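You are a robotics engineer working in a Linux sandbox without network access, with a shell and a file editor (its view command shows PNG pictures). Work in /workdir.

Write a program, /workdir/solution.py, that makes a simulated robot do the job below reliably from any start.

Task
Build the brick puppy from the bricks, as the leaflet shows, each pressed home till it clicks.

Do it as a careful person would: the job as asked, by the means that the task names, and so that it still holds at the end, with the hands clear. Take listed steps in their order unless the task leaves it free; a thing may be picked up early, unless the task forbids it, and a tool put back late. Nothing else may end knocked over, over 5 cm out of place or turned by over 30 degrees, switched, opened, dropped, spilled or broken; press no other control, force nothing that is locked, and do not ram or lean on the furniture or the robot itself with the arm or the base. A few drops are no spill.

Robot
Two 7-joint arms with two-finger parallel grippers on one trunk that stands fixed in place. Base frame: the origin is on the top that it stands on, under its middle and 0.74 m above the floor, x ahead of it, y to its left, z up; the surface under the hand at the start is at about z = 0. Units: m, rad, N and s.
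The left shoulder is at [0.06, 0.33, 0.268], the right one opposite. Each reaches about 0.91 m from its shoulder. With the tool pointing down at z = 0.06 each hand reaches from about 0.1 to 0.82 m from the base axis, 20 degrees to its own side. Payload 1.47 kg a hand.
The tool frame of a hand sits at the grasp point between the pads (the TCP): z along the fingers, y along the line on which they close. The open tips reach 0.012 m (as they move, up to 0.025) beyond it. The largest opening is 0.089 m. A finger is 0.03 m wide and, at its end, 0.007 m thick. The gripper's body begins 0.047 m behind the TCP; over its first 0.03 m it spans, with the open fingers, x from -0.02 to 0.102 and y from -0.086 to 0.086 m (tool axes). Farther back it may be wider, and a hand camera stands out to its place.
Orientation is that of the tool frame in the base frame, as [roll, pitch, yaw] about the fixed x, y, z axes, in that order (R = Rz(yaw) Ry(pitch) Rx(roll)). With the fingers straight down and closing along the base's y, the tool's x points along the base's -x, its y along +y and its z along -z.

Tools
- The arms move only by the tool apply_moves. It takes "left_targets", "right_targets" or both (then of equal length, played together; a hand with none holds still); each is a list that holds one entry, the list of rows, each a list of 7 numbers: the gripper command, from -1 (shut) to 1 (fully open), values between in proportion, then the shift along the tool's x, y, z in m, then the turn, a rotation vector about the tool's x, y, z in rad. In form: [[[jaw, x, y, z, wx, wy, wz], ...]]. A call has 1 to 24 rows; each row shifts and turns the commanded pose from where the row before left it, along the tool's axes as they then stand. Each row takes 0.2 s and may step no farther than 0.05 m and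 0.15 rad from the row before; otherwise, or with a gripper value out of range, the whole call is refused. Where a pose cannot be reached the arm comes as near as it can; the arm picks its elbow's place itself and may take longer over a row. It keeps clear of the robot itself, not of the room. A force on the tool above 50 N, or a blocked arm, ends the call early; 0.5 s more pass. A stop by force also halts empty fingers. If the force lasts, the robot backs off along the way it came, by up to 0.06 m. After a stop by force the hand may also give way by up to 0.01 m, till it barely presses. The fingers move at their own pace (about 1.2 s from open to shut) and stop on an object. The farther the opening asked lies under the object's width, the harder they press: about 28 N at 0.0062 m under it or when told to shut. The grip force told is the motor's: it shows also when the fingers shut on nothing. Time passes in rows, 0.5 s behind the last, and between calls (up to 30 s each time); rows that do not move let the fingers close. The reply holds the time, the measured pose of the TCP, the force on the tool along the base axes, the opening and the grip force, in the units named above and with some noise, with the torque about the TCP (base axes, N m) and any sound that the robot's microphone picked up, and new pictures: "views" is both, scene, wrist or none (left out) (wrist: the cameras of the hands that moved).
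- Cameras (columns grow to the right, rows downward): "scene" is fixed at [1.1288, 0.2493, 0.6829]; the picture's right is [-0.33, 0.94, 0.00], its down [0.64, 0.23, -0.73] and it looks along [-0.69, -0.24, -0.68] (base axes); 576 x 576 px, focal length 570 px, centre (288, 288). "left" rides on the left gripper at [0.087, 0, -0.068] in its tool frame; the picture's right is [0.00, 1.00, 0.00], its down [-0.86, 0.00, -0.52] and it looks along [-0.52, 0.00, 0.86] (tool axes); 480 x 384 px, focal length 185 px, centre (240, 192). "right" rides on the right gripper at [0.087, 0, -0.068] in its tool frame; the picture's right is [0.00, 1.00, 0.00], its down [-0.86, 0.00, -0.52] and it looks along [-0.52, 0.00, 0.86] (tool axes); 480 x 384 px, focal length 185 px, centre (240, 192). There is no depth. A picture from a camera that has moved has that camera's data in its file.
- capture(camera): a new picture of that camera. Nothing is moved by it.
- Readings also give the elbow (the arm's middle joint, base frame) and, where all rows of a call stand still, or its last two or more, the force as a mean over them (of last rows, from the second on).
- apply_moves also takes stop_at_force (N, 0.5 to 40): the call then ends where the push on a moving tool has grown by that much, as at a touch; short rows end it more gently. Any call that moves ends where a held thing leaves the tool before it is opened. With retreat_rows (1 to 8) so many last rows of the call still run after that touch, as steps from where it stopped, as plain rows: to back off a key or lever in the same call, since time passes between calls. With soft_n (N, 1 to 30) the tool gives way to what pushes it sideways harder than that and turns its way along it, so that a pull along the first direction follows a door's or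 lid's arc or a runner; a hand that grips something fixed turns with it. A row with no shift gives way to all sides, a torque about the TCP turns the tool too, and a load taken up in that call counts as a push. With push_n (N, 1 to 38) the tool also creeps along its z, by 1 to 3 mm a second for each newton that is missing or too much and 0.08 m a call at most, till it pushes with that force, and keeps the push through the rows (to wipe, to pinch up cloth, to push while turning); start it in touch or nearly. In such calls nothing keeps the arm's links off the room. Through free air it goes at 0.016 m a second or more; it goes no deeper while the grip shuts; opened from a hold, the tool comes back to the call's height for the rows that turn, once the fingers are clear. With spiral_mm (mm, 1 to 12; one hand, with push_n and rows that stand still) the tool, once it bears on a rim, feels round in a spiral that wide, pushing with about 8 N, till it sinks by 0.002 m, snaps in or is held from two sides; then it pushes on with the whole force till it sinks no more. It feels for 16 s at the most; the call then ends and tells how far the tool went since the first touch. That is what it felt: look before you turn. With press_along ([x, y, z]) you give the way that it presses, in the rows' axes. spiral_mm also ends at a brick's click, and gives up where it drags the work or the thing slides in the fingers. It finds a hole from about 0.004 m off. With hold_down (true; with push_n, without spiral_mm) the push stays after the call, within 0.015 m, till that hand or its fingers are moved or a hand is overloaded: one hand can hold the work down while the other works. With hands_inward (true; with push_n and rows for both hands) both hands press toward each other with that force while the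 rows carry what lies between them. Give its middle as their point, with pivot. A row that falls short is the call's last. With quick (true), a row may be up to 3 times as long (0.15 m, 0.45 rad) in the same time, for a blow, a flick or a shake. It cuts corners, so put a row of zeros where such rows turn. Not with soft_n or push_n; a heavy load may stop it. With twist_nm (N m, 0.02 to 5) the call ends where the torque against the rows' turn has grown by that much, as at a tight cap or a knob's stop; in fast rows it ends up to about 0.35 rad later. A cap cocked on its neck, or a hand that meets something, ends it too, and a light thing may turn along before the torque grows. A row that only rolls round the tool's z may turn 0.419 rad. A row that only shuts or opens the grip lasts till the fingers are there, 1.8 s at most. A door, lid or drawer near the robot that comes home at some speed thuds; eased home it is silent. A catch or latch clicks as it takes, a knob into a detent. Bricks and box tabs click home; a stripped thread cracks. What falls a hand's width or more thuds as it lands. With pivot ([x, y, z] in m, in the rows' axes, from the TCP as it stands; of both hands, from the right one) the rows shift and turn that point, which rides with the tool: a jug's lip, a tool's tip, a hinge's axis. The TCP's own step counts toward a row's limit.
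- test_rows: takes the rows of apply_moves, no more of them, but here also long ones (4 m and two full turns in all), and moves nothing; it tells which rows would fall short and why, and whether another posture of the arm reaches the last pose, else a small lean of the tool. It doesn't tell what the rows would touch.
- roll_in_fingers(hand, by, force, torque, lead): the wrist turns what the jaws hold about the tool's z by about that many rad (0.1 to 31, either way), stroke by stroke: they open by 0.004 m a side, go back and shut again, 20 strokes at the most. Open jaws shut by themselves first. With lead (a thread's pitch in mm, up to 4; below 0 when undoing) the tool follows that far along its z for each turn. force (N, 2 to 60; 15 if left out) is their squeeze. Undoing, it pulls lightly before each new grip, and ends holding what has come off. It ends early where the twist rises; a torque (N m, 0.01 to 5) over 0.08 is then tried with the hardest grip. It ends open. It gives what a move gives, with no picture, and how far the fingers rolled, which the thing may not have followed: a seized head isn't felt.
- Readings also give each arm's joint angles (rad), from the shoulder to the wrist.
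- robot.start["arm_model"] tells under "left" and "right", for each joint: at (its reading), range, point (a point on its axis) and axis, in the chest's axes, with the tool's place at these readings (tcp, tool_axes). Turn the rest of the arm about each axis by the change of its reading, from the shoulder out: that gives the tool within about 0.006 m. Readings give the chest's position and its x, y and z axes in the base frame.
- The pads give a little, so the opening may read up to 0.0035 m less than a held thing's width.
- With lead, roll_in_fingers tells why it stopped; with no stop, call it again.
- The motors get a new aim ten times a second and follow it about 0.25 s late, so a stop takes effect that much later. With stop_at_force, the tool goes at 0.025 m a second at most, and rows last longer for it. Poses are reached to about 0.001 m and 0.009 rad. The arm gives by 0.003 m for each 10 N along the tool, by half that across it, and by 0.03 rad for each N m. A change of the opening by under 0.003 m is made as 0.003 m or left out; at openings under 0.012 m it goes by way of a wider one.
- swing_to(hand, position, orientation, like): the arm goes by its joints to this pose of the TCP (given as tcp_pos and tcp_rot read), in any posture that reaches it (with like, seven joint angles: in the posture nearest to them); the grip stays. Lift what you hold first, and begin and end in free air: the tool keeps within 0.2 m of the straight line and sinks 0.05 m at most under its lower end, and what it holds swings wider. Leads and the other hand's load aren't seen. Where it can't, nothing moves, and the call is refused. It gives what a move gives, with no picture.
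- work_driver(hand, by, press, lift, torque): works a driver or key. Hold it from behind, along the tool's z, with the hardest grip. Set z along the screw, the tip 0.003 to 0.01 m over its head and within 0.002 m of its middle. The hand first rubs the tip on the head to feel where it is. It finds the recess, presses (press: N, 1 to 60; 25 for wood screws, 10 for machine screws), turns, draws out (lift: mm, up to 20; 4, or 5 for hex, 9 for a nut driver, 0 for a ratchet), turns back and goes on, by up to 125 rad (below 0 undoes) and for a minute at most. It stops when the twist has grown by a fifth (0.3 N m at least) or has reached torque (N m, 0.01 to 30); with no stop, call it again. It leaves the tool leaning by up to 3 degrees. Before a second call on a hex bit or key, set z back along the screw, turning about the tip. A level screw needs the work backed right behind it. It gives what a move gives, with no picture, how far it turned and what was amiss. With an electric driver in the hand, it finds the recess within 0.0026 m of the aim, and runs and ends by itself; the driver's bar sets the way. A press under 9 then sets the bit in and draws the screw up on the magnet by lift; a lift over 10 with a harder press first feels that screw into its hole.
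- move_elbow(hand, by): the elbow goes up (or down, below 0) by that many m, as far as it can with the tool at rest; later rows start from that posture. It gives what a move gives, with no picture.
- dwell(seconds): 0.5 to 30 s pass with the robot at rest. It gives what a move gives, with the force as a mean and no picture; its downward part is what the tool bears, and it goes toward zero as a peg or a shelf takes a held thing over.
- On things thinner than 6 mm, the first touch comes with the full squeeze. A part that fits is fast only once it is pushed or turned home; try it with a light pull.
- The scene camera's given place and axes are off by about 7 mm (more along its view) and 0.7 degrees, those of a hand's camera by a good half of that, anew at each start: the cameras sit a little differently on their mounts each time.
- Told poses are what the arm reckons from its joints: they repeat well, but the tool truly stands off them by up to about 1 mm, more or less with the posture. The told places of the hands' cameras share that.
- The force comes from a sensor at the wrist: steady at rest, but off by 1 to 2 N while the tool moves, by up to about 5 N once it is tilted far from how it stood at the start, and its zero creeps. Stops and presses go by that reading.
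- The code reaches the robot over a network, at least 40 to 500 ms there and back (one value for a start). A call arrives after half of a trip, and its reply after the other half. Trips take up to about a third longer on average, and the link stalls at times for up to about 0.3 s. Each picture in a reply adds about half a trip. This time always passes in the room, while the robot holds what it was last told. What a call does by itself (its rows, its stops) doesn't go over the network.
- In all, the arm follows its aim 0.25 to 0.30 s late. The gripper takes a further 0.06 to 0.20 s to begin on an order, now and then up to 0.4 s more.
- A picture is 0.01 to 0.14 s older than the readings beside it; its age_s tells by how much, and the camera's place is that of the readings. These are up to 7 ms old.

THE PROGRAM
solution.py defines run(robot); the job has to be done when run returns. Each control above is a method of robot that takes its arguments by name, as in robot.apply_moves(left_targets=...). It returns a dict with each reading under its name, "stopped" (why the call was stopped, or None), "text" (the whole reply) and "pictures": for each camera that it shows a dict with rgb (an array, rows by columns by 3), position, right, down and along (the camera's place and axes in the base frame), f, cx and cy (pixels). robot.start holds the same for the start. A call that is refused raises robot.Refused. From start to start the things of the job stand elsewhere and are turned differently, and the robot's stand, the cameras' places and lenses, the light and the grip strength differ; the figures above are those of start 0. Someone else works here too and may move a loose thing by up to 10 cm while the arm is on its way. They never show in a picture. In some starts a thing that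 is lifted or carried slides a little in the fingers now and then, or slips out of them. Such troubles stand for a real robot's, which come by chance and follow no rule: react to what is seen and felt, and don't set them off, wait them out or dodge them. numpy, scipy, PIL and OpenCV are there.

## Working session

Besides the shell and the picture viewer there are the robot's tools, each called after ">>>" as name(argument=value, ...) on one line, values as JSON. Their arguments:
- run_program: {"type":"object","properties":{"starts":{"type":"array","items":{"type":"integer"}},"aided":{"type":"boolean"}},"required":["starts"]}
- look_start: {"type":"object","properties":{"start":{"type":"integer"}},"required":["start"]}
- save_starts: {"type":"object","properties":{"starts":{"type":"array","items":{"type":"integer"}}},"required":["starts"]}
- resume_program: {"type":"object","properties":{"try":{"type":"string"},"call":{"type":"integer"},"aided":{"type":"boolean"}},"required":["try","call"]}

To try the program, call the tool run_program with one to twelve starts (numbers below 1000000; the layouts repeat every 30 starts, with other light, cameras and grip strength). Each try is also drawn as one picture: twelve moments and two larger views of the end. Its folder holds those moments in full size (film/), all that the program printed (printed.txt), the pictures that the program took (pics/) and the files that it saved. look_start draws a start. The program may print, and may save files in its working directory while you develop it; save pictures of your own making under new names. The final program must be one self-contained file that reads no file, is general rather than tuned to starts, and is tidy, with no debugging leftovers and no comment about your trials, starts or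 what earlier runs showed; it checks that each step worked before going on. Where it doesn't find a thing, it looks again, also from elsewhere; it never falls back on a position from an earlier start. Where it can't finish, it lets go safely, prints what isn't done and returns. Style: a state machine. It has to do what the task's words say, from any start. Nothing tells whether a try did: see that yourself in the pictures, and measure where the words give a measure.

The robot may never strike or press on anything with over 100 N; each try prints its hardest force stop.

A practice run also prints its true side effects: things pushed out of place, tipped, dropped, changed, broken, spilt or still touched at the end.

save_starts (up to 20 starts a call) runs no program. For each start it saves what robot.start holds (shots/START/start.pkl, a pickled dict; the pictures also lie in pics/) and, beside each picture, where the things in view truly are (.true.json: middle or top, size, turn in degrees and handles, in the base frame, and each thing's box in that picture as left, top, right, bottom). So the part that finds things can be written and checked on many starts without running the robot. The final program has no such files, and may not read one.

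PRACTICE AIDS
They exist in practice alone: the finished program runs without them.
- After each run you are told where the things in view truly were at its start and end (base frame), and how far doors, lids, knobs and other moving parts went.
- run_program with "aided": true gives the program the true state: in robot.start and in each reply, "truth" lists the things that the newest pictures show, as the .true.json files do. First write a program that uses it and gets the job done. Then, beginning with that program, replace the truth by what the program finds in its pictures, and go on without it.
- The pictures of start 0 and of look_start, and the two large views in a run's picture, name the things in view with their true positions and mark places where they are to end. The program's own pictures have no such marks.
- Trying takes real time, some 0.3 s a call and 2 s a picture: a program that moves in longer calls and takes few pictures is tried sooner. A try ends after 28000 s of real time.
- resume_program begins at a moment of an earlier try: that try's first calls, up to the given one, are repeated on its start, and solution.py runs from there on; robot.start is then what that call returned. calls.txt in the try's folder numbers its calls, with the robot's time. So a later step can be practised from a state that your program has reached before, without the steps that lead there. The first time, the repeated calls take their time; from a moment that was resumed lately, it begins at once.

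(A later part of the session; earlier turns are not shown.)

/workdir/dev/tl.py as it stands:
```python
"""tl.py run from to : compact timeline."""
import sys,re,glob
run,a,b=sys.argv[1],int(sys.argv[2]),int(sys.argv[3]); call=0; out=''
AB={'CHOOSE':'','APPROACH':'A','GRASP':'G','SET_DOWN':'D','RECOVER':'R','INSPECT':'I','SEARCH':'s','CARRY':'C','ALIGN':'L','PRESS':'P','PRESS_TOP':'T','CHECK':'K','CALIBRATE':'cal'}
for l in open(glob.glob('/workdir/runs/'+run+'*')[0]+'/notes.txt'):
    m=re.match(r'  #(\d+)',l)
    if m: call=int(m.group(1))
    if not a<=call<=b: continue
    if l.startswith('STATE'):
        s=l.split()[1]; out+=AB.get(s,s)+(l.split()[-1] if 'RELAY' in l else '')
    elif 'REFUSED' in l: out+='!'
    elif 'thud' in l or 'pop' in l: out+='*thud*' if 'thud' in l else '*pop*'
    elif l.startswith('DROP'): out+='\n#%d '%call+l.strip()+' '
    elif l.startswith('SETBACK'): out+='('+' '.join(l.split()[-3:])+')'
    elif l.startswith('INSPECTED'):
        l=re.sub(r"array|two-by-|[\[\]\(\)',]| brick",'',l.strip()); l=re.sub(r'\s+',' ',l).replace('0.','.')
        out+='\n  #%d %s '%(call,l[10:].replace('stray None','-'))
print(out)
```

>>> run_program(starts=[3001,3002,3004,3005,3007,3008,3010,3011,3014,3016,3017,3019], aided=true)

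```text
start 3001: the program ran to its end; ended at 1065 s after 554 calls; force stops 0; side effects: none; picture: runs/030_start3001/film.png
truly, at the start (base frame, m): green base plate middle [0.427, 0.008, 0.005], turned -7.0 degrees; white two-by-two brick middle [0.785, -0.106, 0.012], turned -82.0 degrees; white two-by-two brick middle [0.538, 0.105, 0.012], turned -91.0 degrees; orange two-by-two brick middle [0.379, -0.143, 0.012], turned 21.0 degrees; brown two-by-three brick middle [0.095, -0.013, 0.012], turned 142.0 degrees; brown two-by-three brick middle [0.276, 0.067, 0.012], turned -114.0 degrees; white two-by-two brick middle [0.615, 0.216, 0.012], turned 152.0 degrees; brown two-by-two brick middle [0.205, 0.18, 0.012], turned 122.0 degrees; brown two-by-two brick middle [0.554, -0.18, 0.012], turned 69.0 degrees; white two-by-two sloped brick middle [0.281, -0.174, 0.012], turned -81.0 degrees; red two-by-two building plate middle [0.489, 0.178, 0.005], turned 140.0 degrees; brown two-by-four brick middle [0.651, 0.048, 0.012], turned 131.0 degrees; black two-by-four brick middle [0.77, 0.115, 0.012], turned 71.0 degrees; beige two-by-two sloped brick middle [0.686, -0.128, 0.012], turned 71.0 degrees; brown two-by-two building tile middle [0.487, -0.089, 0.003], turned -123.0 degrees; leaflet middle [0.396, -0.347, 0.133], turned 176.0 degrees
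truly, at the end (base frame, m): green base plate middle [0.427, 0.009, 0.005], turned -8.0 degrees; white two-by-two brick middle [0.443, 0.007, 0.057], turned -98.0 degrees; white two-by-two brick middle [0.474, 0.003, 0.018], turned -97.0 degrees; orange two-by-two brick middle [0.363, 0.018, 0.018], turned -8.0 degrees; brown two-by-three brick middle [0.419, 0.01, 0.037], turned -8.0 degrees; brown two-by-three brick middle [0.467, 0.004, 0.037], turned -8.0 degrees; white two-by-two brick middle [0.411, 0.011, 0.018], turned -98.0 degrees; brown two-by-two brick middle [0.411, 0.011, 0.057], turned -98.0 degrees; brown two-by-two brick middle [0.474, 0.003, 0.057], turned 82.0 degrees; white two-by-two sloped brick middle [0.474, 0.003, 0.076], turned 172.0 degrees; brown two-by-four brick middle [0.411, 0.011, 0.082], turned 172.0 degrees; black two-by-four brick middle [0.427, 0.009, 0.101], turned 82.0 degrees; beige two-by-two sloped brick middle [0.395, 0.014, 0.101], turned 172.0 degrees; brown two-by-two building tile middle [0.427, 0.01, 0.112], turned 172.0 degrees; leaflet middle [0.396, -0.347, 0.133], turned 176.0 degrees
#243 [5] the white 2x2 brick was not between the fingers
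#428 [11] the black 2x4 brick was not gripped squarely
presses 11111111111111
The puppy is built.
real 1921 s, cpu 172 s

start 3002: the program ran to its end; ended at 964 s after 547 calls; force stops 0; side effects: none; picture: runs/030_start3002/film.png
truly, at the start (base frame, m): green base plate middle [0.382, 0.183, 0.005], turned 45.0 degrees; white two-by-two brick middle [0.478, 0.077, 0.012], turned 71.0 degrees; white two-by-two brick middle [0.235, -0.09, 0.012], turned -53.0 degrees; orange two-by-two brick middle [0.151, -0.041, 0.012], turned 24.0 degrees; brown two-by-three brick middle [0.243, 0.231, 0.012], turned -47.0 degrees; white two-by-two brick middle [0.288, 0.485, 0.012], turned 140.0 degrees; brown two-by-two brick middle [0.335, 0.349, 0.012], turned 138.0 degrees; brown two-by-two brick middle [0.519, 0.13, 0.012], turned 43.0 degrees; white two-by-two sloped brick middle [0.274, 0.025, 0.012], turned -2.0 degrees; red two-by-two building plate middle [0.391, 0.534, 0.005], turned 75.0 degrees; brown two-by-four brick middle [0.551, 0.257, 0.012], turned 10.0 degrees; black two-by-four brick middle [0.523, 0.397, 0.012], turned -118.0 degrees; beige two-by-two sloped brick middle [0.355, 0.437, 0.012], turned 48.0 degrees; brown two-by-two building tile middle [0.501, 0.304, 0.003], turned -122.0 degrees; leaflet middle [0.539, -0.062, 0.133], turned -134.0 degrees
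truly, at the end (base frame, m): green base plate middle [0.378, 0.184, 0.005], turned 47.0 degrees; white two-by-two brick middle [0.345, 0.149, 0.018], turned 137.0 degrees; white two-by-two brick middle [0.389, 0.196, 0.018], turned 137.0 degrees; orange two-by-two brick middle [0.422, 0.231, 0.018], turned 47.0 degrees; brown two-by-three brick middle [0.351, 0.155, 0.037], turned 47.0 degrees; brown two-by-three brick middle [0.384, 0.19, 0.037], turned -133.0 degrees; white two-by-two brick middle [0.367, 0.172, 0.057], turned -133.0 degrees; brown two-by-two brick middle [0.389, 0.196, 0.057], turned -43.0 degrees; brown two-by-two brick middle [0.345, 0.149, 0.057], turned 47.0 degrees; white two-by-two sloped brick middle [0.345, 0.149, 0.076], turned 47.0 degrees; red two-by-two building plate middle [0.389, 0.196, 0.069], turned -133.0 degrees; brown two-by-four brick middle [0.389, 0.196, 0.082], turned -133.0 degrees; black two-by-four brick middle [0.378, 0.184, 0.101], turned -43.0 degrees; beige two-by-two sloped brick middle [0.4, 0.207, 0.101], turned 47.0 degrees; brown two-by-two building tile middle [0.378, 0.184, 0.112], turned 137.0 degrees; leaflet middle [0.539, -0.062, 0.133], turned -134.0 degrees
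#34 [0] the white 2x2 brick was not gripped squarely
#273 [6] the brown 2x2 brick slid in the fingers, or its place was not seen
#303 [6] the brown 2x2 brick slid in the fingers, or its place was not seen
presses 11111111111111
The puppy is built.
real 1755 s, cpu 159 s

start 3004: the program ran to its end; ended at 830 s after 559 calls; force stops 0; side effects: none; picture: runs/030_start3004/film.png
truly, at the start (base frame, m): green base plate middle [0.49, 0.164, 0.005], turned 113.0 degrees; white two-by-two brick middle [0.68, -0.132, 0.012], turned 64.0 degrees; white two-by-two brick middle [0.461, -0.13, 0.012], turned 23.0 degrees; orange two-by-two brick middle [0.175, 0.051, 0.012], turned -48.0 degrees; brown two-by-three brick middle [0.33, 0.113, 0.012], turned -162.0 degrees; brown two-by-three brick middle [0.314, -0.072, 0.012], turned 96.0 degrees; white two-by-two brick middle [0.831, 0.221, 0.012], turned 14.0 degrees; brown two-by-two brick middle [0.256, 0.039, 0.012], turned 1.0 degrees; brown two-by-two brick middle [0.612, -0.077, 0.012], turned 81.0 degrees; white two-by-two sloped brick middle [0.24, 0.139, 0.012], turned -37.0 degrees; red two-by-two building plate middle [0.31, 0.057, 0.005], turned 8.0 degrees; brown two-by-four brick middle [0.556, -0.184, 0.012], turned -13.0 degrees; black two-by-four brick middle [0.692, -0.023, 0.012], turned 59.0 degrees; beige two-by-two sloped brick middle [0.683, 0.232, 0.012], turned -162.0 degrees; brown two-by-two building tile middle [0.498, 0.009, 0.003], turned 72.0 degrees; leaflet middle [0.56, -0.325, 0.133], turned 178.0 degrees
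truly, at the end (base frame, m): green base plate middle [0.489, 0.165, 0.005], turned 114.0 degrees; white two-by-two brick middle [0.482, 0.179, 0.018], turned 24.0 degrees; white two-by-two brick middle [0.508, 0.121, 0.018], turned -66.0 degrees; orange two-by-two brick middle [0.463, 0.223, 0.018], turned -66.0 degrees; brown two-by-three brick middle [0.485, 0.172, 0.037], turned 114.0 degrees; brown two-by-three brick middle [0.505, 0.128, 0.037], turned 114.0 degrees; white two-by-two brick middle [0.495, 0.15, 0.057], turned -156.0 degrees; brown two-by-two brick middle [0.508, 0.121, 0.057], turned 114.0 degrees; brown two-by-two brick middle [0.482, 0.179, 0.057], turned -66.0 degrees; white two-by-two sloped brick middle [0.508, 0.121, 0.076], turned 114.0 degrees; brown two-by-four brick middle [0.482, 0.179, 0.082], turned -66.0 degrees; black two-by-four brick middle [0.489, 0.164, 0.101], turned -156.0 degrees; beige two-by-two sloped brick middle [0.476, 0.194, 0.102], turned 114.0 degrees; brown two-by-two building tile middle [0.489, 0.164, 0.112], turned 114.0 degrees; leaflet middle [0.56, -0.325, 0.133], turned 178.0 degrees
presses 11111111111114
The puppy is built.
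real 1631 s, cpu 102 s

start 3005: the program ran to its end; ended at 1136 s after 639 calls; force stops 0; side effects: none; picture: runs/030_start3005/film.png
truly, at the start (base frame, m): green base plate middle [0.291, 0.042, 0.005], turned 89.0 degrees; white two-by-two brick middle [0.364, 0.447, 0.012], turned 74.0 degrees; white two-by-two brick middle [0.243, -0.181, 0.012], turned 34.0 degrees; orange two-by-two brick middle [0.242, -0.252, 0.012], turned 147.0 degrees; brown two-by-three brick middle [0.162, -0.268, 0.012], turned -154.0 degrees; brown two-by-three brick middle [0.32, -0.367, 0.012], turned -168.0 degrees; white two-by-two brick middle [0.178, 0.343, 0.012], turned 132.0 degrees; brown two-by-two brick middle [0.175, 0.011, 0.012], turned -49.0 degrees; brown two-by-two brick middle [0.279, 0.497, 0.012], turned 62.0 degrees; white two-by-two sloped brick middle [0.354, -0.295, 0.012], turned -158.0 degrees; red two-by-two building plate middle [0.392, 0.224, 0.005], turned 137.0 degrees; brown two-by-four brick middle [0.426, 0.147, 0.012], turned 91.0 degrees; black two-by-four brick middle [0.259, 0.353, 0.012], turned -140.0 degrees; beige two-by-two sloped brick middle [0.397, 0.013, 0.012], turned -120.0 degrees; brown two-by-two building tile middle [0.407, 0.341, 0.003], turned 91.0 degrees; leaflet middle [0.618, 0.023, 0.133], turned -105.0 degrees
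truly, at the end (base frame, m): green base plate middle [0.289, 0.044, 0.005], turned 89.0 degrees; white two-by-two brick middle [0.289, 0.06, 0.018], turned 179.0 degrees; white two-by-two brick middle [0.288, -0.004, 0.018], turned 179.0 degrees; orange two-by-two brick middle [0.29, 0.108, 0.018], turned 89.0 degrees; brown two-by-three brick middle [0.289, 0.052, 0.037], turned -91.0 degrees; brown two-by-three brick middle [0.288, 0.004, 0.037], turned -91.0 degrees; white two-by-two brick middle [0.289, 0.028, 0.057], turned 89.0 degrees; brown two-by-two brick middle [0.288, -0.004, 0.057], turned -1.0 degrees; brown two-by-two brick middle [0.289, 0.06, 0.057], turned -1.0 degrees; white two-by-two sloped brick middle [0.288, -0.004, 0.076], turned 89.0 degrees; brown two-by-four brick middle [0.289, 0.059, 0.082], turned 89.0 degrees; black two-by-four brick middle [0.289, 0.043, 0.101], turned 179.0 degrees; beige two-by-two sloped brick middle [0.29, 0.075, 0.101], turned 89.0 degrees; brown two-by-two building tile middle [0.289, 0.043, 0.112], turned 89.0 degrees; leaflet middle [0.618, 0.023, 0.133], turned -105.0 degrees
#131 [3] the brown 2x3 brick was not gripped squarely
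#318 [7] the brown 2x2 brick slid in the fingers, or its place was not seen
#518 [13] the brown tile slid in the fingers, or its place was not seen
#551 [13] the brown tile slid in the fingers, or its place was not seen
presses 11111111111112
The puppy is built.
real 2056 s, cpu 182 s

start 3007: the program ran to its end; ended at 1732 s after 763 calls; force stops 0; side effects: none; picture: runs/030_start3007/film.png
truly, at the start (base frame, m): green base plate middle [0.425, 0.028, 0.005], turned 6.0 degrees; white two-by-two brick middle [0.669, -0.131, 0.012], turned 164.0 degrees; white two-by-two brick middle [0.212, 0.027, 0.012], turned -1.0 degrees; orange two-by-two brick middle [0.151, -0.018, 0.012], turned 72.0 degrees; brown two-by-three brick middle [0.139, 0.067, 0.012], turned -79.0 degrees; brown two-by-three brick middle [0.194, 0.259, 0.012], turned -84.0 degrees; white two-by-two brick middle [0.553, -0.168, 0.012], turned 61.0 degrees; brown two-by-two brick middle [0.579, 0.042, 0.012], turned 3.0 degrees; brown two-by-two brick middle [0.857, 0.02, 0.012], turned -150.0 degrees; white two-by-two sloped brick middle [0.257, -0.073, 0.012], turned -35.0 degrees; red two-by-two building plate middle [0.567, 0.15, 0.005], turned -128.0 degrees; brown two-by-four brick middle [0.581, 0.257, 0.012], turned 24.0 degrees; black two-by-four brick middle [0.832, 0.103, 0.012], turned -97.0 degrees; beige two-by-two sloped brick middle [0.421, -0.089, 0.012], turned -86.0 degrees; brown two-by-two building tile middle [0.506, 0.16, 0.003], turned 1.0 degrees; leaflet middle [0.403, -0.328, 0.133], turned -177.0 degrees
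truly, at the end (base frame, m): green base plate middle [0.423, 0.026, 0.005], turned 7.0 degrees; white two-by-two brick middle [0.407, 0.024, 0.057], turned -173.0 degrees; white two-by-two brick middle [0.438, 0.028, 0.018], turned -173.0 degrees; orange two-by-two brick middle [0.486, 0.034, 0.018], turned -173.0 degrees; brown two-by-three brick middle [0.383, 0.021, 0.037], turned -173.0 degrees; brown two-by-three brick middle [0.43, 0.027, 0.037], turned -173.0 degrees; white two-by-two brick middle [0.375, 0.021, 0.018], turned 97.0 degrees; brown two-by-two brick middle [0.375, 0.02, 0.057], turned -83.0 degrees; brown two-by-two brick middle [0.438, 0.028, 0.057], turned 7.0 degrees; white two-by-two sloped brick middle [0.375, 0.02, 0.076], turned 7.0 degrees; red two-by-two building plate middle [0.438, 0.028, 0.069], turned 97.0 degrees; brown two-by-four brick middle [0.438, 0.028, 0.082], turned 7.0 degrees; black two-by-four brick middle [0.423, 0.026, 0.101], turned 97.0 degrees; beige two-by-two sloped brick middle [0.454, 0.03, 0.101], turned 7.0 degrees; brown two-by-two building tile middle [0.423, 0.026, 0.112], turned 7.0 degrees; leaflet middle [0.403, -0.328, 0.133], turned -177.0 degrees
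#265 [6] the brown 2x2 brick slid in the fingers, or its place was not seen
presses 11111111111211
The puppy is built.
real 2807 s, cpu 258 s

start 3008: the program ran to its end; ended at 901 s after 516 calls; force stops 0; side effects: none; picture: runs/030_start3008/film.png
truly, at the start (base frame, m): green base plate middle [0.42, -0.023, 0.005], turned -9.0 degrees; white two-by-two brick middle [0.294, 0.154, 0.012], turned 102.0 degrees; white two-by-two brick middle [0.174, -0.35, 0.012], turned 179.0 degrees; orange two-by-two brick middle [0.433, -0.158, 0.012], turned 1.0 degrees; brown two-by-three brick middle [0.322, -0.177, 0.012], turned -73.0 degrees; brown two-by-three brick middle [0.269, -0.317, 0.012], turned -102.0 degrees; white two-by-two brick middle [0.519, 0.202, 0.012], turned -49.0 degrees; brown two-by-two brick middle [0.243, -0.165, 0.012], turned 131.0 degrees; white two-by-two sloped brick middle [0.45, -0.285, 0.012], turned 70.0 degrees; red two-by-two building plate middle [0.191, 0.009, 0.005], turned 41.0 degrees; brown two-by-four brick middle [0.392, 0.11, 0.012], turned -115.0 degrees; black two-by-four brick middle [0.264, 0.044, 0.012], turned 27.0 degrees; beige two-by-two sloped brick middle [0.371, 0.197, 0.012], turned 165.0 degrees; brown two-by-two building tile middle [0.312, 0.215, 0.003], turned 14.0 degrees; leaflet middle [0.654, -0.05, 0.133], turned -90.0 degrees
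truly, at the end (base frame, m): green base plate middle [0.418, -0.023, 0.005], turned -7.0 degrees; white two-by-two brick middle [0.402, -0.021, 0.018], turned 173.0 degrees; white two-by-two brick middle [0.434, -0.025, 0.057], turned -97.0 degrees; orange two-by-two brick middle [0.355, -0.015, 0.018], turned -7.0 degrees; brown two-by-three brick middle [0.458, -0.028, 0.037], turned 173.0 degrees; brown two-by-three brick middle [0.41, -0.022, 0.037], turned -7.0 degrees; white two-by-two brick middle [0.466, -0.029, 0.018], turned -97.0 degrees; brown two-by-two brick middle [0.402, -0.021, 0.057], turned 83.0 degrees; brown two-by-two brick middle [0.466, -0.029, 0.057], turned -97.0 degrees; white two-by-two sloped brick middle [0.466, -0.03, 0.076], turned 173.0 degrees; red two-by-two building plate middle [0.402, -0.021, 0.069], turned 173.0 degrees; brown two-by-four brick middle [0.402, -0.021, 0.082], turned 173.0 degrees; black two-by-four brick middle [0.418, -0.023, 0.101], turned 83.0 degrees; beige two-by-two sloped brick middle [0.386, -0.019, 0.101], turned 173.0 degrees; brown two-by-two building tile middle [0.418, -0.023, 0.112], turned -7.0 degrees; leaflet middle [0.654, -0.05, 0.133], turned -90.0 degrees
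presses 11111111112111
The puppy is built.
real 1723 s, cpu 104 s

start 3010: the program ran to its end; ended at 988 s after 582 calls; force stops 0; side effects: none; picture: runs/030_start3010/film.png
truly, at the start (base frame, m): green base plate middle [0.294, -0.084, 0.005], turned 138.0 degrees; white two-by-two brick middle [0.027, -0.223, 0.012], turned -150.0 degrees; white two-by-two brick middle [0.338, -0.455, 0.012], turned 176.0 degrees; orange two-by-two brick middle [0.392, -0.261, 0.012], turned -129.0 degrees; brown two-by-three brick middle [0.498, -0.496, 0.012], turned -179.0 degrees; brown two-by-three brick middle [0.36, -0.342, 0.012], turned -179.0 degrees; white two-by-two brick middle [0.372, 0.001, 0.012], turned -36.0 degrees; brown two-by-two brick middle [0.447, -0.02, 0.012], turned 166.0 degrees; brown two-by-two brick middle [0.111, 0.2, 0.012], turned 18.0 degrees; white two-by-two sloped brick middle [0.564, -0.13, 0.012], turned 17.0 degrees; red two-by-two building plate middle [-0.091, 0.114, 0.005], turned -165.0 degrees; brown two-by-four brick middle [0.09, -0.179, 0.012], turned 149.0 degrees; black two-by-four brick middle [0.181, -0.147, 0.012], turned 61.0 degrees; beige two-by-two sloped brick middle [0.127, -0.046, 0.012], turned 154.0 degrees; brown two-by-two building tile middle [0.009, 0.095, 0.003], turned -128.0 degrees; leaflet middle [0.629, 0.046, 0.133], turned -50.0 degrees
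truly, at the end (base frame, m): green base plate middle [0.285, -0.081, 0.005], turned 137.0 degrees; white two-by-two brick middle [0.297, -0.092, 0.057], turned -43.0 degrees; white two-by-two brick middle [0.274, -0.07, 0.018], turned -133.0 degrees; orange two-by-two brick middle [0.239, -0.037, 0.018], turned -133.0 degrees; brown two-by-three brick middle [0.28, -0.076, 0.037], turned 136.0 degrees; brown two-by-three brick middle [0.314, -0.109, 0.037], turned -43.0 degrees; white two-by-two brick middle [0.32, -0.114, 0.018], turned -133.0 degrees; brown two-by-two brick middle [0.32, -0.114, 0.057], turned 137.0 degrees; brown two-by-two brick middle [0.274, -0.07, 0.057], turned -44.0 degrees; white two-by-two sloped brick middle [0.32, -0.114, 0.076], turned 137.0 degrees; brown two-by-four brick middle [0.274, -0.07, 0.082], turned -44.0 degrees; black two-by-four brick middle [0.285, -0.081, 0.101], turned 46.0 degrees; beige two-by-two sloped brick middle [0.262, -0.059, 0.101], turned 136.0 degrees; brown two-by-two building tile middle [0.285, -0.081, 0.112], turned 46.0 degrees; leaflet middle [0.629, 0.046, 0.133], turned -50.0 degrees
#203 [5] the white 2x2 brick was not gripped squarely
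presses 11111111111111
The puppy is built.
real 1932 s, cpu 160 s

start 3011: the program ran to its end; ended at 921 s after 507 calls; force stops 0; side effects: none; picture: runs/030_start3011/film.png
truly, at the start (base frame, m): green base plate middle [0.22, -0.107, 0.005], turned -175.0 degrees; white two-by-two brick middle [0.689, 0.244, 0.012], turned 47.0 degrees; white two-by-two brick middle [0.049, -0.152, 0.012], turned 131.0 degrees; orange two-by-two brick middle [0.381, 0.039, 0.012], turned -30.0 degrees; brown two-by-three brick middle [0.404, 0.126, 0.012], turned 112.0 degrees; brown two-by-three brick middle [0.161, 0.031, 0.012], turned -176.0 degrees; white two-by-two brick middle [0.583, 0.048, 0.012], turned 0.0 degrees; brown two-by-two brick middle [0.386, 0.192, 0.012], turned 34.0 degrees; brown two-by-two brick middle [0.55, 0.268, 0.012], turned 31.0 degrees; white two-by-two sloped brick middle [0.201, 0.095, 0.012], turned 21.0 degrees; red two-by-two building plate middle [0.458, -0.003, 0.005], turned -19.0 degrees; brown two-by-four brick middle [0.637, -0.069, 0.012], turned 161.0 degrees; black two-by-four brick middle [0.784, -0.004, 0.012], turned -100.0 degrees; beige two-by-two sloped brick middle [0.649, 0.071, 0.012], turned 98.0 degrees; brown two-by-two building tile middle [0.385, -0.039, 0.003], turned -120.0 degrees; leaflet middle [0.437, -0.326, 0.133], turned -176.0 degrees
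truly, at the end (base frame, m): green base plate middle [0.294, -0.081, 0.005], turned 173.0 degrees; white two-by-two brick middle [0.309, -0.083, 0.018], turned 83.0 degrees; white two-by-two brick middle [0.278, -0.079, 0.057], turned -7.0 degrees; orange two-by-two brick middle [0.357, -0.089, 0.018], turned -97.0 degrees; brown two-by-three brick middle [0.254, -0.077, 0.037], turned 173.0 degrees; brown two-by-three brick middle [0.301, -0.082, 0.037], turned -7.0 degrees; white two-by-two brick middle [0.246, -0.076, 0.018], turned 173.0 degrees; brown two-by-two brick middle [0.309, -0.083, 0.057], turned 173.0 degrees; brown two-by-two brick middle [0.246, -0.076, 0.057], turned -7.0 degrees; white two-by-two sloped brick middle [0.246, -0.076, 0.076], turned -7.0 degrees; brown two-by-four brick middle [0.309, -0.083, 0.082], turned -7.0 degrees; black two-by-four brick middle [0.293, -0.081, 0.101], turned 83.0 degrees; beige two-by-two sloped brick middle [0.325, -0.085, 0.101], turned -7.0 degrees; brown two-by-two building tile middle [0.293, -0.081, 0.112], turned 173.0 degrees; leaflet middle [0.437, -0.326, 0.133], turned -176.0 degrees
#64 [1] the white 2x2 brick was not between the fingers
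presses 11111111111111
The puppy is built.
real 1722 s, cpu 155 s

start 3014: the program ran to its end; ended at 885 s after 523 calls; force stops 0; side effects: none; picture: runs/030_start3014/film.png
truly, at the start (base frame, m): green base plate middle [0.376, -0.15, 0.005], turned 138.0 degrees; white two-by-two brick middle [0.366, -0.324, 0.012], turned 119.0 degrees; white two-by-two brick middle [0.25, -0.302, 0.012], turned 6.0 degrees; orange two-by-two brick middle [0.473, -0.272, 0.012], turned -40.0 degrees; brown two-by-three brick middle [0.432, -0.395, 0.012], turned 56.0 degrees; brown two-by-three brick middle [0.563, -0.502, 0.012], turned -122.0 degrees; white two-by-two brick middle [0.237, -0.002, 0.012], turned 90.0 degrees; brown two-by-two brick middle [0.462, -0.093, 0.012], turned 104.0 degrees; white two-by-two sloped brick middle [0.496, -0.452, 0.012], turned -159.0 degrees; red two-by-two building plate middle [0.023, 0.131, 0.005], turned 23.0 degrees; brown two-by-four brick middle [0.119, 0.033, 0.012], turned 63.0 degrees; black two-by-four brick middle [0.29, 0.054, 0.012], turned 70.0 degrees; beige two-by-two sloped brick middle [0.264, -0.226, 0.012], turned -129.0 degrees; brown two-by-two building tile middle [0.401, -0.032, 0.003], turned -87.0 degrees; leaflet middle [0.61, -0.037, 0.133], turned -45.0 degrees
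truly, at the end (base frame, m): green base plate middle [0.374, -0.147, 0.005], turned 137.0 degrees; white two-by-two brick middle [0.362, -0.136, 0.018], turned -43.0 degrees; white two-by-two brick middle [0.386, -0.158, 0.057], turned 137.0 degrees; orange two-by-two brick middle [0.327, -0.103, 0.018], turned -43.0 degrees; brown two-by-three brick middle [0.403, -0.174, 0.037], turned -43.0 degrees; brown two-by-three brick middle [0.368, -0.141, 0.037], turned -43.0 degrees; white two-by-two brick middle [0.409, -0.179, 0.018], turned 137.0 degrees; brown two-by-two brick middle [0.409, -0.179, 0.057], turned 47.0 degrees; brown two-by-two brick middle [0.362, -0.136, 0.057], turned -133.0 degrees; white two-by-two sloped brick middle [0.409, -0.179, 0.076], turned 137.0 degrees; red two-by-two building plate middle [0.363, -0.136, 0.069], turned 137.0 degrees; brown two-by-four brick middle [0.363, -0.136, 0.082], turned -43.0 degrees; black two-by-four brick middle [0.374, -0.147, 0.101], turned 47.0 degrees; beige two-by-two sloped brick middle [0.351, -0.125, 0.102], turned 137.0 degrees; brown two-by-two building tile middle [0.374, -0.147, 0.112], turned -133.0 degrees; leaflet middle [0.61, -0.037, 0.133], turned -45.0 degrees
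#160 [4] the brown 2x3 brick was not gripped squarely
presses 11111111211211
The puppy is built.
real 1627 s, cpu 108 s

start 3016: the program ran to its end; ended at 1013 s after 510 calls; force stops 0; side effects: none; picture: runs/030_start3016/film.png
truly, at the start (base frame, m): green base plate middle [0.337, -0.156, 0.005], turned 107.0 degrees; white two-by-two brick middle [0.092, 0.081, 0.012], turned 13.0 degrees; white two-by-two brick middle [0.141, -0.521, 0.012], turned 67.0 degrees; orange two-by-two brick middle [0.355, -0.32, 0.012], turned 156.0 degrees; brown two-by-three brick middle [0.433, -0.47, 0.012], turned 51.0 degrees; brown two-by-three brick middle [0.212, -0.216, 0.012], turned -22.0 degrees; white two-by-two brick middle [0.232, 0.312, 0.012], turned -153.0 degrees; brown two-by-two brick middle [0.194, -0.438, 0.012], turned 8.0 degrees; brown two-by-two brick middle [0.507, 0.086, 0.012], turned -143.0 degrees; white two-by-two sloped brick middle [0.218, -0.514, 0.012], turned 129.0 degrees; red two-by-two building plate middle [0.36, 0.019, 0.005], turned -10.0 degrees; brown two-by-four brick middle [0.095, -0.086, 0.012], turned 49.0 degrees; black two-by-four brick middle [0.205, 0.144, 0.012], turned -87.0 degrees; beige two-by-two sloped brick middle [0.165, -0.127, 0.012], turned -158.0 degrees; brown two-by-two building tile middle [0.219, -0.027, 0.003], turned -70.0 degrees; leaflet middle [0.605, -0.236, 0.133], turned -92.0 degrees
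truly, at the end (base frame, m): green base plate middle [0.333, -0.156, 0.005], turned 107.0 degrees; white two-by-two brick middle [0.347, -0.202, 0.018], turned 107.0 degrees; white two-by-two brick middle [0.328, -0.14, 0.018], turned 107.0 degrees; orange two-by-two brick middle [0.314, -0.095, 0.018], turned -163.0 degrees; brown two-by-three brick middle [0.345, -0.194, 0.037], turned -73.0 degrees; brown two-by-three brick middle [0.33, -0.148, 0.037], turned 107.0 degrees; white two-by-two brick middle [0.338, -0.171, 0.057], turned -73.0 degrees; brown two-by-two brick middle [0.347, -0.201, 0.057], turned -163.0 degrees; white two-by-two sloped brick middle [0.347, -0.201, 0.076], turned 107.0 degrees; brown two-by-four brick middle [0.328, -0.14, 0.082], turned 107.0 degrees; black two-by-four brick middle [0.333, -0.156, 0.101], turned -163.0 degrees; beige two-by-two sloped brick middle [0.324, -0.125, 0.101], turned 107.0 degrees; brown two-by-two building tile middle [0.333, -0.156, 0.112], turned -73.0 degrees; leaflet middle [0.605, -0.236, 0.133], turned -92.0 degrees
presses 11111111111111
The puppy is built.
real 1908 s, cpu 128 s

start 3017: the program ran to its end; ended at 851 s after 509 calls; force stops 0; side effects: none; picture: runs/030_start3017/film.png
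truly, at the start (base frame, m): green base plate middle [0.315, -0.436, 0.005], turned -171.0 degrees; white two-by-two brick middle [0.213, 0.003, 0.012], turned 127.0 degrees; white two-by-two brick middle [0.559, -0.541, 0.012], turned -46.0 degrees; orange two-by-two brick middle [0.538, -0.364, 0.012], turned -18.0 degrees; brown two-by-three brick middle [0.437, -0.147, 0.012], turned -31.0 degrees; brown two-by-three brick middle [0.475, -0.289, 0.012], turned 72.0 degrees; white two-by-two brick middle [0.221, -0.111, 0.012], turned -154.0 degrees; brown two-by-two brick middle [0.623, -0.42, 0.012], turned 150.0 degrees; brown two-by-two brick middle [0.283, 0.024, 0.012], turned -60.0 degrees; white two-by-two sloped brick middle [0.672, -0.456, 0.012], turned 16.0 degrees; red two-by-two building plate middle [0.19, -0.321, 0.005], turned -151.0 degrees; brown two-by-four brick middle [0.003, -0.16, 0.012], turned -144.0 degrees; black two-by-four brick middle [0.217, 0.106, 0.012], turned 134.0 degrees; beige two-by-two sloped brick middle [0.28, -0.196, 0.012], turned -80.0 degrees; brown two-by-two building tile middle [0.342, -0.093, 0.003], turned -2.0 degrees; leaflet middle [0.59, -0.038, 0.133], turned -52.0 degrees
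truly, at the end (base frame, m): green base plate middle [0.316, -0.439, 0.005], turned -170.0 degrees; white two-by-two brick middle [0.332, -0.436, 0.018], turned -170.0 degrees; white two-by-two brick middle [0.269, -0.447, 0.018], turned 100.0 degrees; orange two-by-two brick middle [0.379, -0.428, 0.018], turned -80.0 degrees; brown two-by-three brick middle [0.324, -0.437, 0.037], turned 10.0 degrees; brown two-by-three brick middle [0.277, -0.445, 0.037], turned -170.0 degrees; white two-by-two brick middle [0.3, -0.441, 0.057], turned -80.0 degrees; brown two-by-two brick middle [0.332, -0.436, 0.057], turned 10.0 degrees; brown two-by-two brick middle [0.269, -0.447, 0.057], turned -170.0 degrees; white two-by-two sloped brick middle [0.269, -0.447, 0.076], turned 10.0 degrees; red two-by-two building plate middle [0.332, -0.436, 0.069], turned -80.0 degrees; brown two-by-four brick middle [0.332, -0.436, 0.082], turned 10.0 degrees; black two-by-four brick middle [0.316, -0.439, 0.101], turned 100.0 degrees; beige two-by-two sloped brick middle [0.347, -0.433, 0.101], turned 10.0 degrees; brown two-by-two building tile middle [0.316, -0.439, 0.112], turned -80.0 degrees
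presses 11111111111111
The puppy is built.
real 1679 s, cpu 130 s

start 3019: the program ran to its end; ended at 1064 s after 568 calls; force stops 0; side effects: none; picture: runs/030_start3019/film.png
truly, at the start (base frame, m): green base plate middle [0.434, 0.237, 0.005], turned 146.0 degrees; white two-by-two brick middle [0.573, 0.283, 0.012], turned -143.0 degrees; white two-by-two brick middle [0.38, 0.073, 0.012], turned -171.0 degrees; orange two-by-two brick middle [0.303, 0.197, 0.012], turned 92.0 degrees; brown two-by-three brick middle [0.15, 0.252, 0.012], turned -58.0 degrees; brown two-by-three brick middle [0.271, 0.049, 0.012], turned 73.0 degrees; white two-by-two brick middle [0.569, 0.498, 0.012], turned 81.0 degrees; brown two-by-two brick middle [-0.025, 0.147, 0.012], turned -122.0 degrees; brown two-by-two brick middle [0.704, 0.329, 0.012], turned -154.0 degrees; white two-by-two sloped brick middle [0.227, -0.016, 0.012], turned -60.0 degrees; red two-by-two building plate middle [0.511, 0.336, 0.005], turned 121.0 degrees; brown two-by-four brick middle [0.698, 0.217, 0.012], turned 166.0 degrees; black two-by-four brick middle [0.27, 0.37, 0.012], turned 12.0 degrees; beige two-by-two sloped brick middle [0.606, 0.383, 0.012], turned 35.0 degrees; brown two-by-two building tile middle [0.413, 0.505, 0.003], turned -30.0 degrees; leaflet middle [0.556, -0.113, 0.133], turned -136.0 degrees
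truly, at the end (base frame, m): green base plate middle [0.428, 0.238, 0.005], turned 146.0 degrees; white two-by-two brick middle [0.415, 0.247, 0.018], turned 146.0 degrees; white two-by-two brick middle [0.468, 0.212, 0.018], turned -34.0 degrees; orange two-by-two brick middle [0.375, 0.274, 0.018], turned 146.0 degrees; brown two-by-three brick middle [0.422, 0.243, 0.037], turned -34.0 degrees; brown two-by-three brick middle [0.462, 0.216, 0.037], turned -34.0 degrees; white two-by-two brick middle [0.442, 0.229, 0.057], turned 146.0 degrees; brown two-by-two brick middle [0.415, 0.247, 0.057], turned -124.0 degrees; brown two-by-two brick middle [0.468, 0.212, 0.057], turned -124.0 degrees; white two-by-two sloped brick middle [0.468, 0.212, 0.076], turned 146.0 degrees; red two-by-two building plate middle [0.415, 0.247, 0.069], turned -34.0 degrees; brown two-by-four brick middle [0.415, 0.247, 0.082], turned 146.0 degrees; black two-by-four brick middle [0.429, 0.238, 0.101], turned 56.0 degrees; beige two-by-two sloped brick middle [0.402, 0.256, 0.102], turned 146.0 degrees; brown two-by-two building tile middle [0.429, 0.238, 0.112], turned -34.0 degrees; leaflet middle [0.556, -0.113, 0.133], turned -136.0 degrees
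#212 [5] the white 2x2 brick was not gripped squarely
presses 11111111111111
The puppy is built.
real 1845 s, cpu 126 s
```

```bash
cd /workdir/dev; cp /tmp/final_v1.py ../solution.py; for r in 3007 3005 3002; do echo == $r; python tl.py 030_start$r 0 900 | cut -c1-420; done; grep -l "leant\|REFUSED" ../runs/030*/notes.txt; grep -c "pop" ../runs/030*/notes.txt | tr '\n' ' '
```

```text
== 3007
SURVEYcalAGCLPKFIRMAGCLPKFIRMAGCLPKFIRMAGCLPKFIRMcalAG-0.60DRI
  #170 4 brown 2x3 .333 .141 .038 - true  AGCLPKFIRMAGCLPKFIRMAGC(was not seen)RDRI
  #280 4 brown 2x2 .36 .14 .037 - true  AGCLPKFIRMssssssssssssssssss!!!!ssssI
  #403 4 brown 2x2 .36 .14 . - true  sI
  #414 4 brown 2x2 .42 -.073 . - true  sIsIsI
  #433 4 brown 2x2 .581 .258 . - true  sI
  #442 4 brown 2x2 .42 .24 . - true  sI
  #451 4 brown 2x2 .42 .02 . - true  sI
  #462 4 brown 2x2 .2 .24 . - true  sI
  #473 4 brown 2x2 .2 .02 . - true  sI
  #483 4 brown 2x2 .64 .24 . - true  AG1.00DRI!
  #516 4 brown 2x2 .57 -.057 .033 - true  AGCLPKFIRMAGCLPKFIRMAAGCLPKFIRMAGCLPKFIRMAG0.50DRI
  #647 4 black 2x4 .6 .11 .033 - true  AGCLPLPKFIRMAGCLPKFIRMAGCLPTKFIRMFINISH
== 3005
SURVEYcalAGCLPKFIRMAGCLPKFIRMAGCLPKFIRMcalAAG(not gripped squarely)RI
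  #141 4 brown 2x3 .319 -.368 .032 - true  AGCLPKFIRMAG-0.60DRI
  #194 4 brown 2x3 .272 -.128 .037 - true  AGCLPKFIRMAG-0.60DRI
  #246 4 white 2x2 .272 -.128 .038 - true  AGCLPKFIRMAGCLPKFIRMAGC(was not seen)RDRI
  #334 4 brown 2x2 .331 .44 .037 - true  AGCLPKFIRMAGCLPKFIRMAGCLPKFIRMAGCLPKFIRMAGCLPKFIRMAGCLPKFIRMAGC(was not seen)RDRI
  #538 4 brown tile .39 .199 .028 - true  AGC(was not seen)RDRI
  #565 4 brown tile .391 .2 .027 - true  AGCLPLPTKFIRMFINISH
== 3002
SURVEYcalAG(not gripped squarely)RI
  #44 4 white 2x2 .479 .078 .033 - true  AGCLPKFIRMcalAGCLPKFIRMAGCLPKFIRMAGCLPKFIRMAG-0.60DRI
  #210 4 brown 2x3 .21 .108 .036 - true  AGCLPKFIRMAGCLPKFIRMAGC(was not seen)RDRI
  #288 4 brown 2x2 .63 .351 .035 - true  AGCL(was not seen)RDRI
  #318 4 brown 2x2 .631 .349 .036 - true  AGCLPKFIRMAGCLPKFIRMAGCLPKFIRMAGCLPKFIRMAGCLPKFIRMAGCLPKFIRMAGCLPKFIRMAAGCLPTKFIRMFINISH
../runs/030_start3007/notes.txt
../runs/030_start3017/notes.txt
../runs/030_start3001/notes.txt:0 ../runs/030_start3002/notes.txt:0 ../runs/030_start3004/notes.txt:0 ../runs/030_start3005/notes.txt:0 ../runs/030_start3007/notes.txt:0 ../runs/030_start3008/notes.txt:0 ../runs/030_start3010/notes.txt:0 ../runs/030_start3011/notes.txt:0 ../runs/030_start3014/notes.txt:0 ../runs/030_start3016/notes.txt:0 ../runs/030_start3017/notes.txt:0 ../runs/030_start3019/notes.txt:0 
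```

```bash
cd /workdir/dev; f=../runs/030_start3007/notes.txt; grep -n "brown 2x2 brick', 0\.[6-9]" $f | cut -c1-200 | head -40; grep -n "REFUSED\|leant" $f ../runs/030_start3017/notes.txt | cut -c1-330; sed -n '/#483 /,/#500 /p' $f | cut -c1-220; cat t_odd.py | head -50
```

```text
862:SAW scan [('brown 2x4 brick', 0.582, 0.257, 0.0), ('brown 2x2 brick', 0.859, 0.022, 0.0)]
871:SAW scan [('brown 2x2 brick', 0.858, 0.022, 0.0)]
../runs/030_start3007/notes.txt:628:  #364 REFUSED swing_to it found no way there; nothing moved
../runs/030_start3007/notes.txt:630:  #366 REFUSED swing_to it found no way there; nothing moved
../runs/030_start3007/notes.txt:631:  #367 REFUSED swing_to it found no way there; nothing moved
../runs/030_start3007/notes.txt:632:  #368 REFUSED swing_to it found no way there; nothing moved
../runs/030_start3007/notes.txt:888:  #500 REFUSED swing_to it found no way there; nothing moved
../runs/030_start3017/notes.txt:583:  #348 REFUSED swing_to it found no way there; nothing moved
../runs/030_start3017/notes.txt:588:  #353 REFUSED swing_to it found no way there; nothing moved
  #483 apply left 1151.9  [0.6788, 0.2476, 0.1002] F [1.0, -0.1, -1.0] w 0.0464 
SAW find_plate None
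SAW scan [('brown 2x4 brick', 0.581, 0.258, 0.0), ('red 2x2 plate', 0.568, 0.151, 0.0), ('brown tile', 0.507, 0.161, 0.0)]
SAW find_plate (array([ 0.4262,  0.0262, -0.    ]), np.float64(0.1089))
SAW scan [('brown 2x4 brick', 0.581, 0.258, 0.0)]
SAW find_plate (array([ 0.4265,  0.0254, -0.    ]), np.float64(0.1177))
SAW scan [('brown 2x4 brick', 0.581, 0.258, 0.0), ('red 2x2 plate', 0.567, 0.151, 0.0), ('brown tile', 0.507, 0.162, 0.0)]
SAW find_plate None
SAW scan [('brown 2x4 brick', 0.582, 0.257, 0.0), ('brown 2x2 brick', 0.859, 0.022, 0.0)]
INSPECTED 4 brown 2x2 brick [0.64 0.24 0.  ] stray None true []
STATE CHOOSE 7 brown 2x2 brick cpu 199 
STATE APPROACH 7 brown 2x2 brick cpu 199 
  #484 swing left 1162.1  [0.7622, 0.0736, 0.0911] F [0.4, -0.5, -1.8] w 0.0464 
  #485 swing left 1164.3  [0.8524, 0.0329, 0.1442] F [0.4, -0.7, -1.8] w 0.0464 
  #486 swing left 1165.7  [0.8519, 0.0322, 0.1036] F [0.9, -0.5, -1.8] w 0.0464 
  #487 apply left 1167.0  [0.8522, 0.0326, 0.1044] F [0.8, -0.5, -1.6] w 0.0464 
SAW find_plate None
SAW scan [('brown 2x2 brick', 0.858, 0.022, 0.0)]
STATE GRASP 7 brown 2x2 brick cpu 201 RELAY lean 1.00
  #488 apply left 1171.2 {'stop_at_force': 6} [0.8508, 0.0327, 0.0695] F [0.6, -0.7, -1.7] w 0.0464 
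  #489 apply left 1173.6 {'stop_at_force': 6} [0.8517, 0.0321, 0.0365] F [0.9, -0.4, -2.0] w 0.0464 
  #490 apply left 1175.0  [0.8517, 0.0329, 0.0342] F [0.7, -0.6, -1.8] w 0.0464 
  #491 apply left 1177.0  [0.8517, 0.033, 0.034] F [0.8, -0.4, -1.7] w 0.0316 
  #492 apply left 1178.8  [0.8517, 0.033, 0.0838] F [0.8, -0.6, -1.8] w 0.0316 
STATE SET_DOWN 7 brown 2x2 brick cpu 201 
  #493 swing left 1180.8  [0.7442, -0.0206, 0.1332] F [0.2, -0.4, -1.9] w 0.0316 
  #494 swing left 1182.8  [0.5697, -0.0574, 0.1698] F [0.1, -0.2, -1.5] w 0.0316 
  #495 swing left 1184.2  [0.5703, -0.0581, 0.08] F [-0.1, 0.1, -1.4] w 0.0316 
  #496 apply left 1186.5 {'stop_at_force': 4} [0.5705, -0.0567, 0.0454] F [-0.2, -0.1, -1.4] w 0.0316 
  #497 apply left 1190.3 {'stop_at_force': 3} [0.57, -0.0566, 0.0331] F [-0.2, -0.2, -0.7] w 0.0316 ["stopped in row 14 (left hand): the force on the tool changed by as much as was asked; the commanded pose now lies on t
  #498 apply left 1192.1  [0.5698, -0.0567, 0.0331] F [-0.4, -0.4, -1.6] w 0.0456 
STATE RECOVER 7 brown 2x2 brick cpu 201 
  #499 apply left 1194.5  [0.5698, -0.0556, 0.158] F [-0.5, 0.0, -1.7] w 0.0456 
STATE INSPECT 7 brown 2x2 brick cpu 201 
  #500 REFUSED swing_to it found no way there; nothing moved
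import sys; sys.path.insert(0,'/workdir/dev')
from frames import *; from draw import *
import time
S=load_src()
def world_of(run,upto):
    "world as at that call: room, trims, plate, built"
    F=frames_of(run); W=S.World(arms_of(S,F[1])); W.survey([view_of(S,f) for f in F if f.state=='SURVEY'])
    groups=[]
    for a,f in zip(F,F[1:]):
        if f.state=='CALIBRATE' and f.call<upto:
            if a.state!='CALIBRATE' or a.cam!=f.cam: groups.append([])
            groups[-1].append(f)
    for g in groups:
        if g[0].cam in W.trims: continue
        W.built=list(S.LEAFLET_STEPS[:g[0].n]); vs=[view_of(S,f) for f in g]
        if not W.calibrate(g[0].cam,vs): W.calibrate(g[0].cam,vs[:4]) or W.calibrate(g[0].cam,vs[-4:])
    return F,W
if __name__=='__main__':
    F,W=world_of('016_start42',139); print(list(W.trims))
    fs=[f for f in F if 139<=f.call<=145]; W.built=list(S.LEAFLET_STEPS[:fs[0].n]); V=[view_of(S,f,W.trims[f.cam]) for f in fs]
    for v in V: W.scan(v)
    part=S.ORANGE; near=np.array([.3,-.27,0]); t=time.time()
    I=S.Inspection(V,[W._table_top(v) for v in V],part.colour)
    for b in W.placed_structure(): I.explain(*b)
    for p in W.pieces:
        f=I.fit(p.part,p.pose,S.UPRIGHT_SPREADS); print(p.part.name,p.pose[:3,3],'%.2f %.0f'%(f.outer,f.merit))
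    print(time.time()-t); t=time.time()
    f=I.search(part,near,.08); print(time.time()-t, S.apply(f.pose,[0,0,part.full_height/2]),np.degrees([S.yaw_of(f.pose),S.tilt_of(f.pose)]),f.outer,f.merit)
    tiles=[]
    for v,c,e in zip(V,I.clears,I.evidences):
        E=S.Edges(v,f.pose,[(part,np.eye(4))],c); x,y=v.project(f.pose[:3,3]).astype(int); box=(x-45,max(0,y-45),x+45,y+45)
        tiles.append(overlay(v,[(E.pixels(f.pose),(255,255,0))],box))
    for v,e in zip(V,I.evidences):
        tiles.append(cv2.resize(cv2.cvtColor(np.uint8(127*e+128),cv2.COLOR_GRAY2BGR),(360,288)))
    sheet(tiles,4)
```

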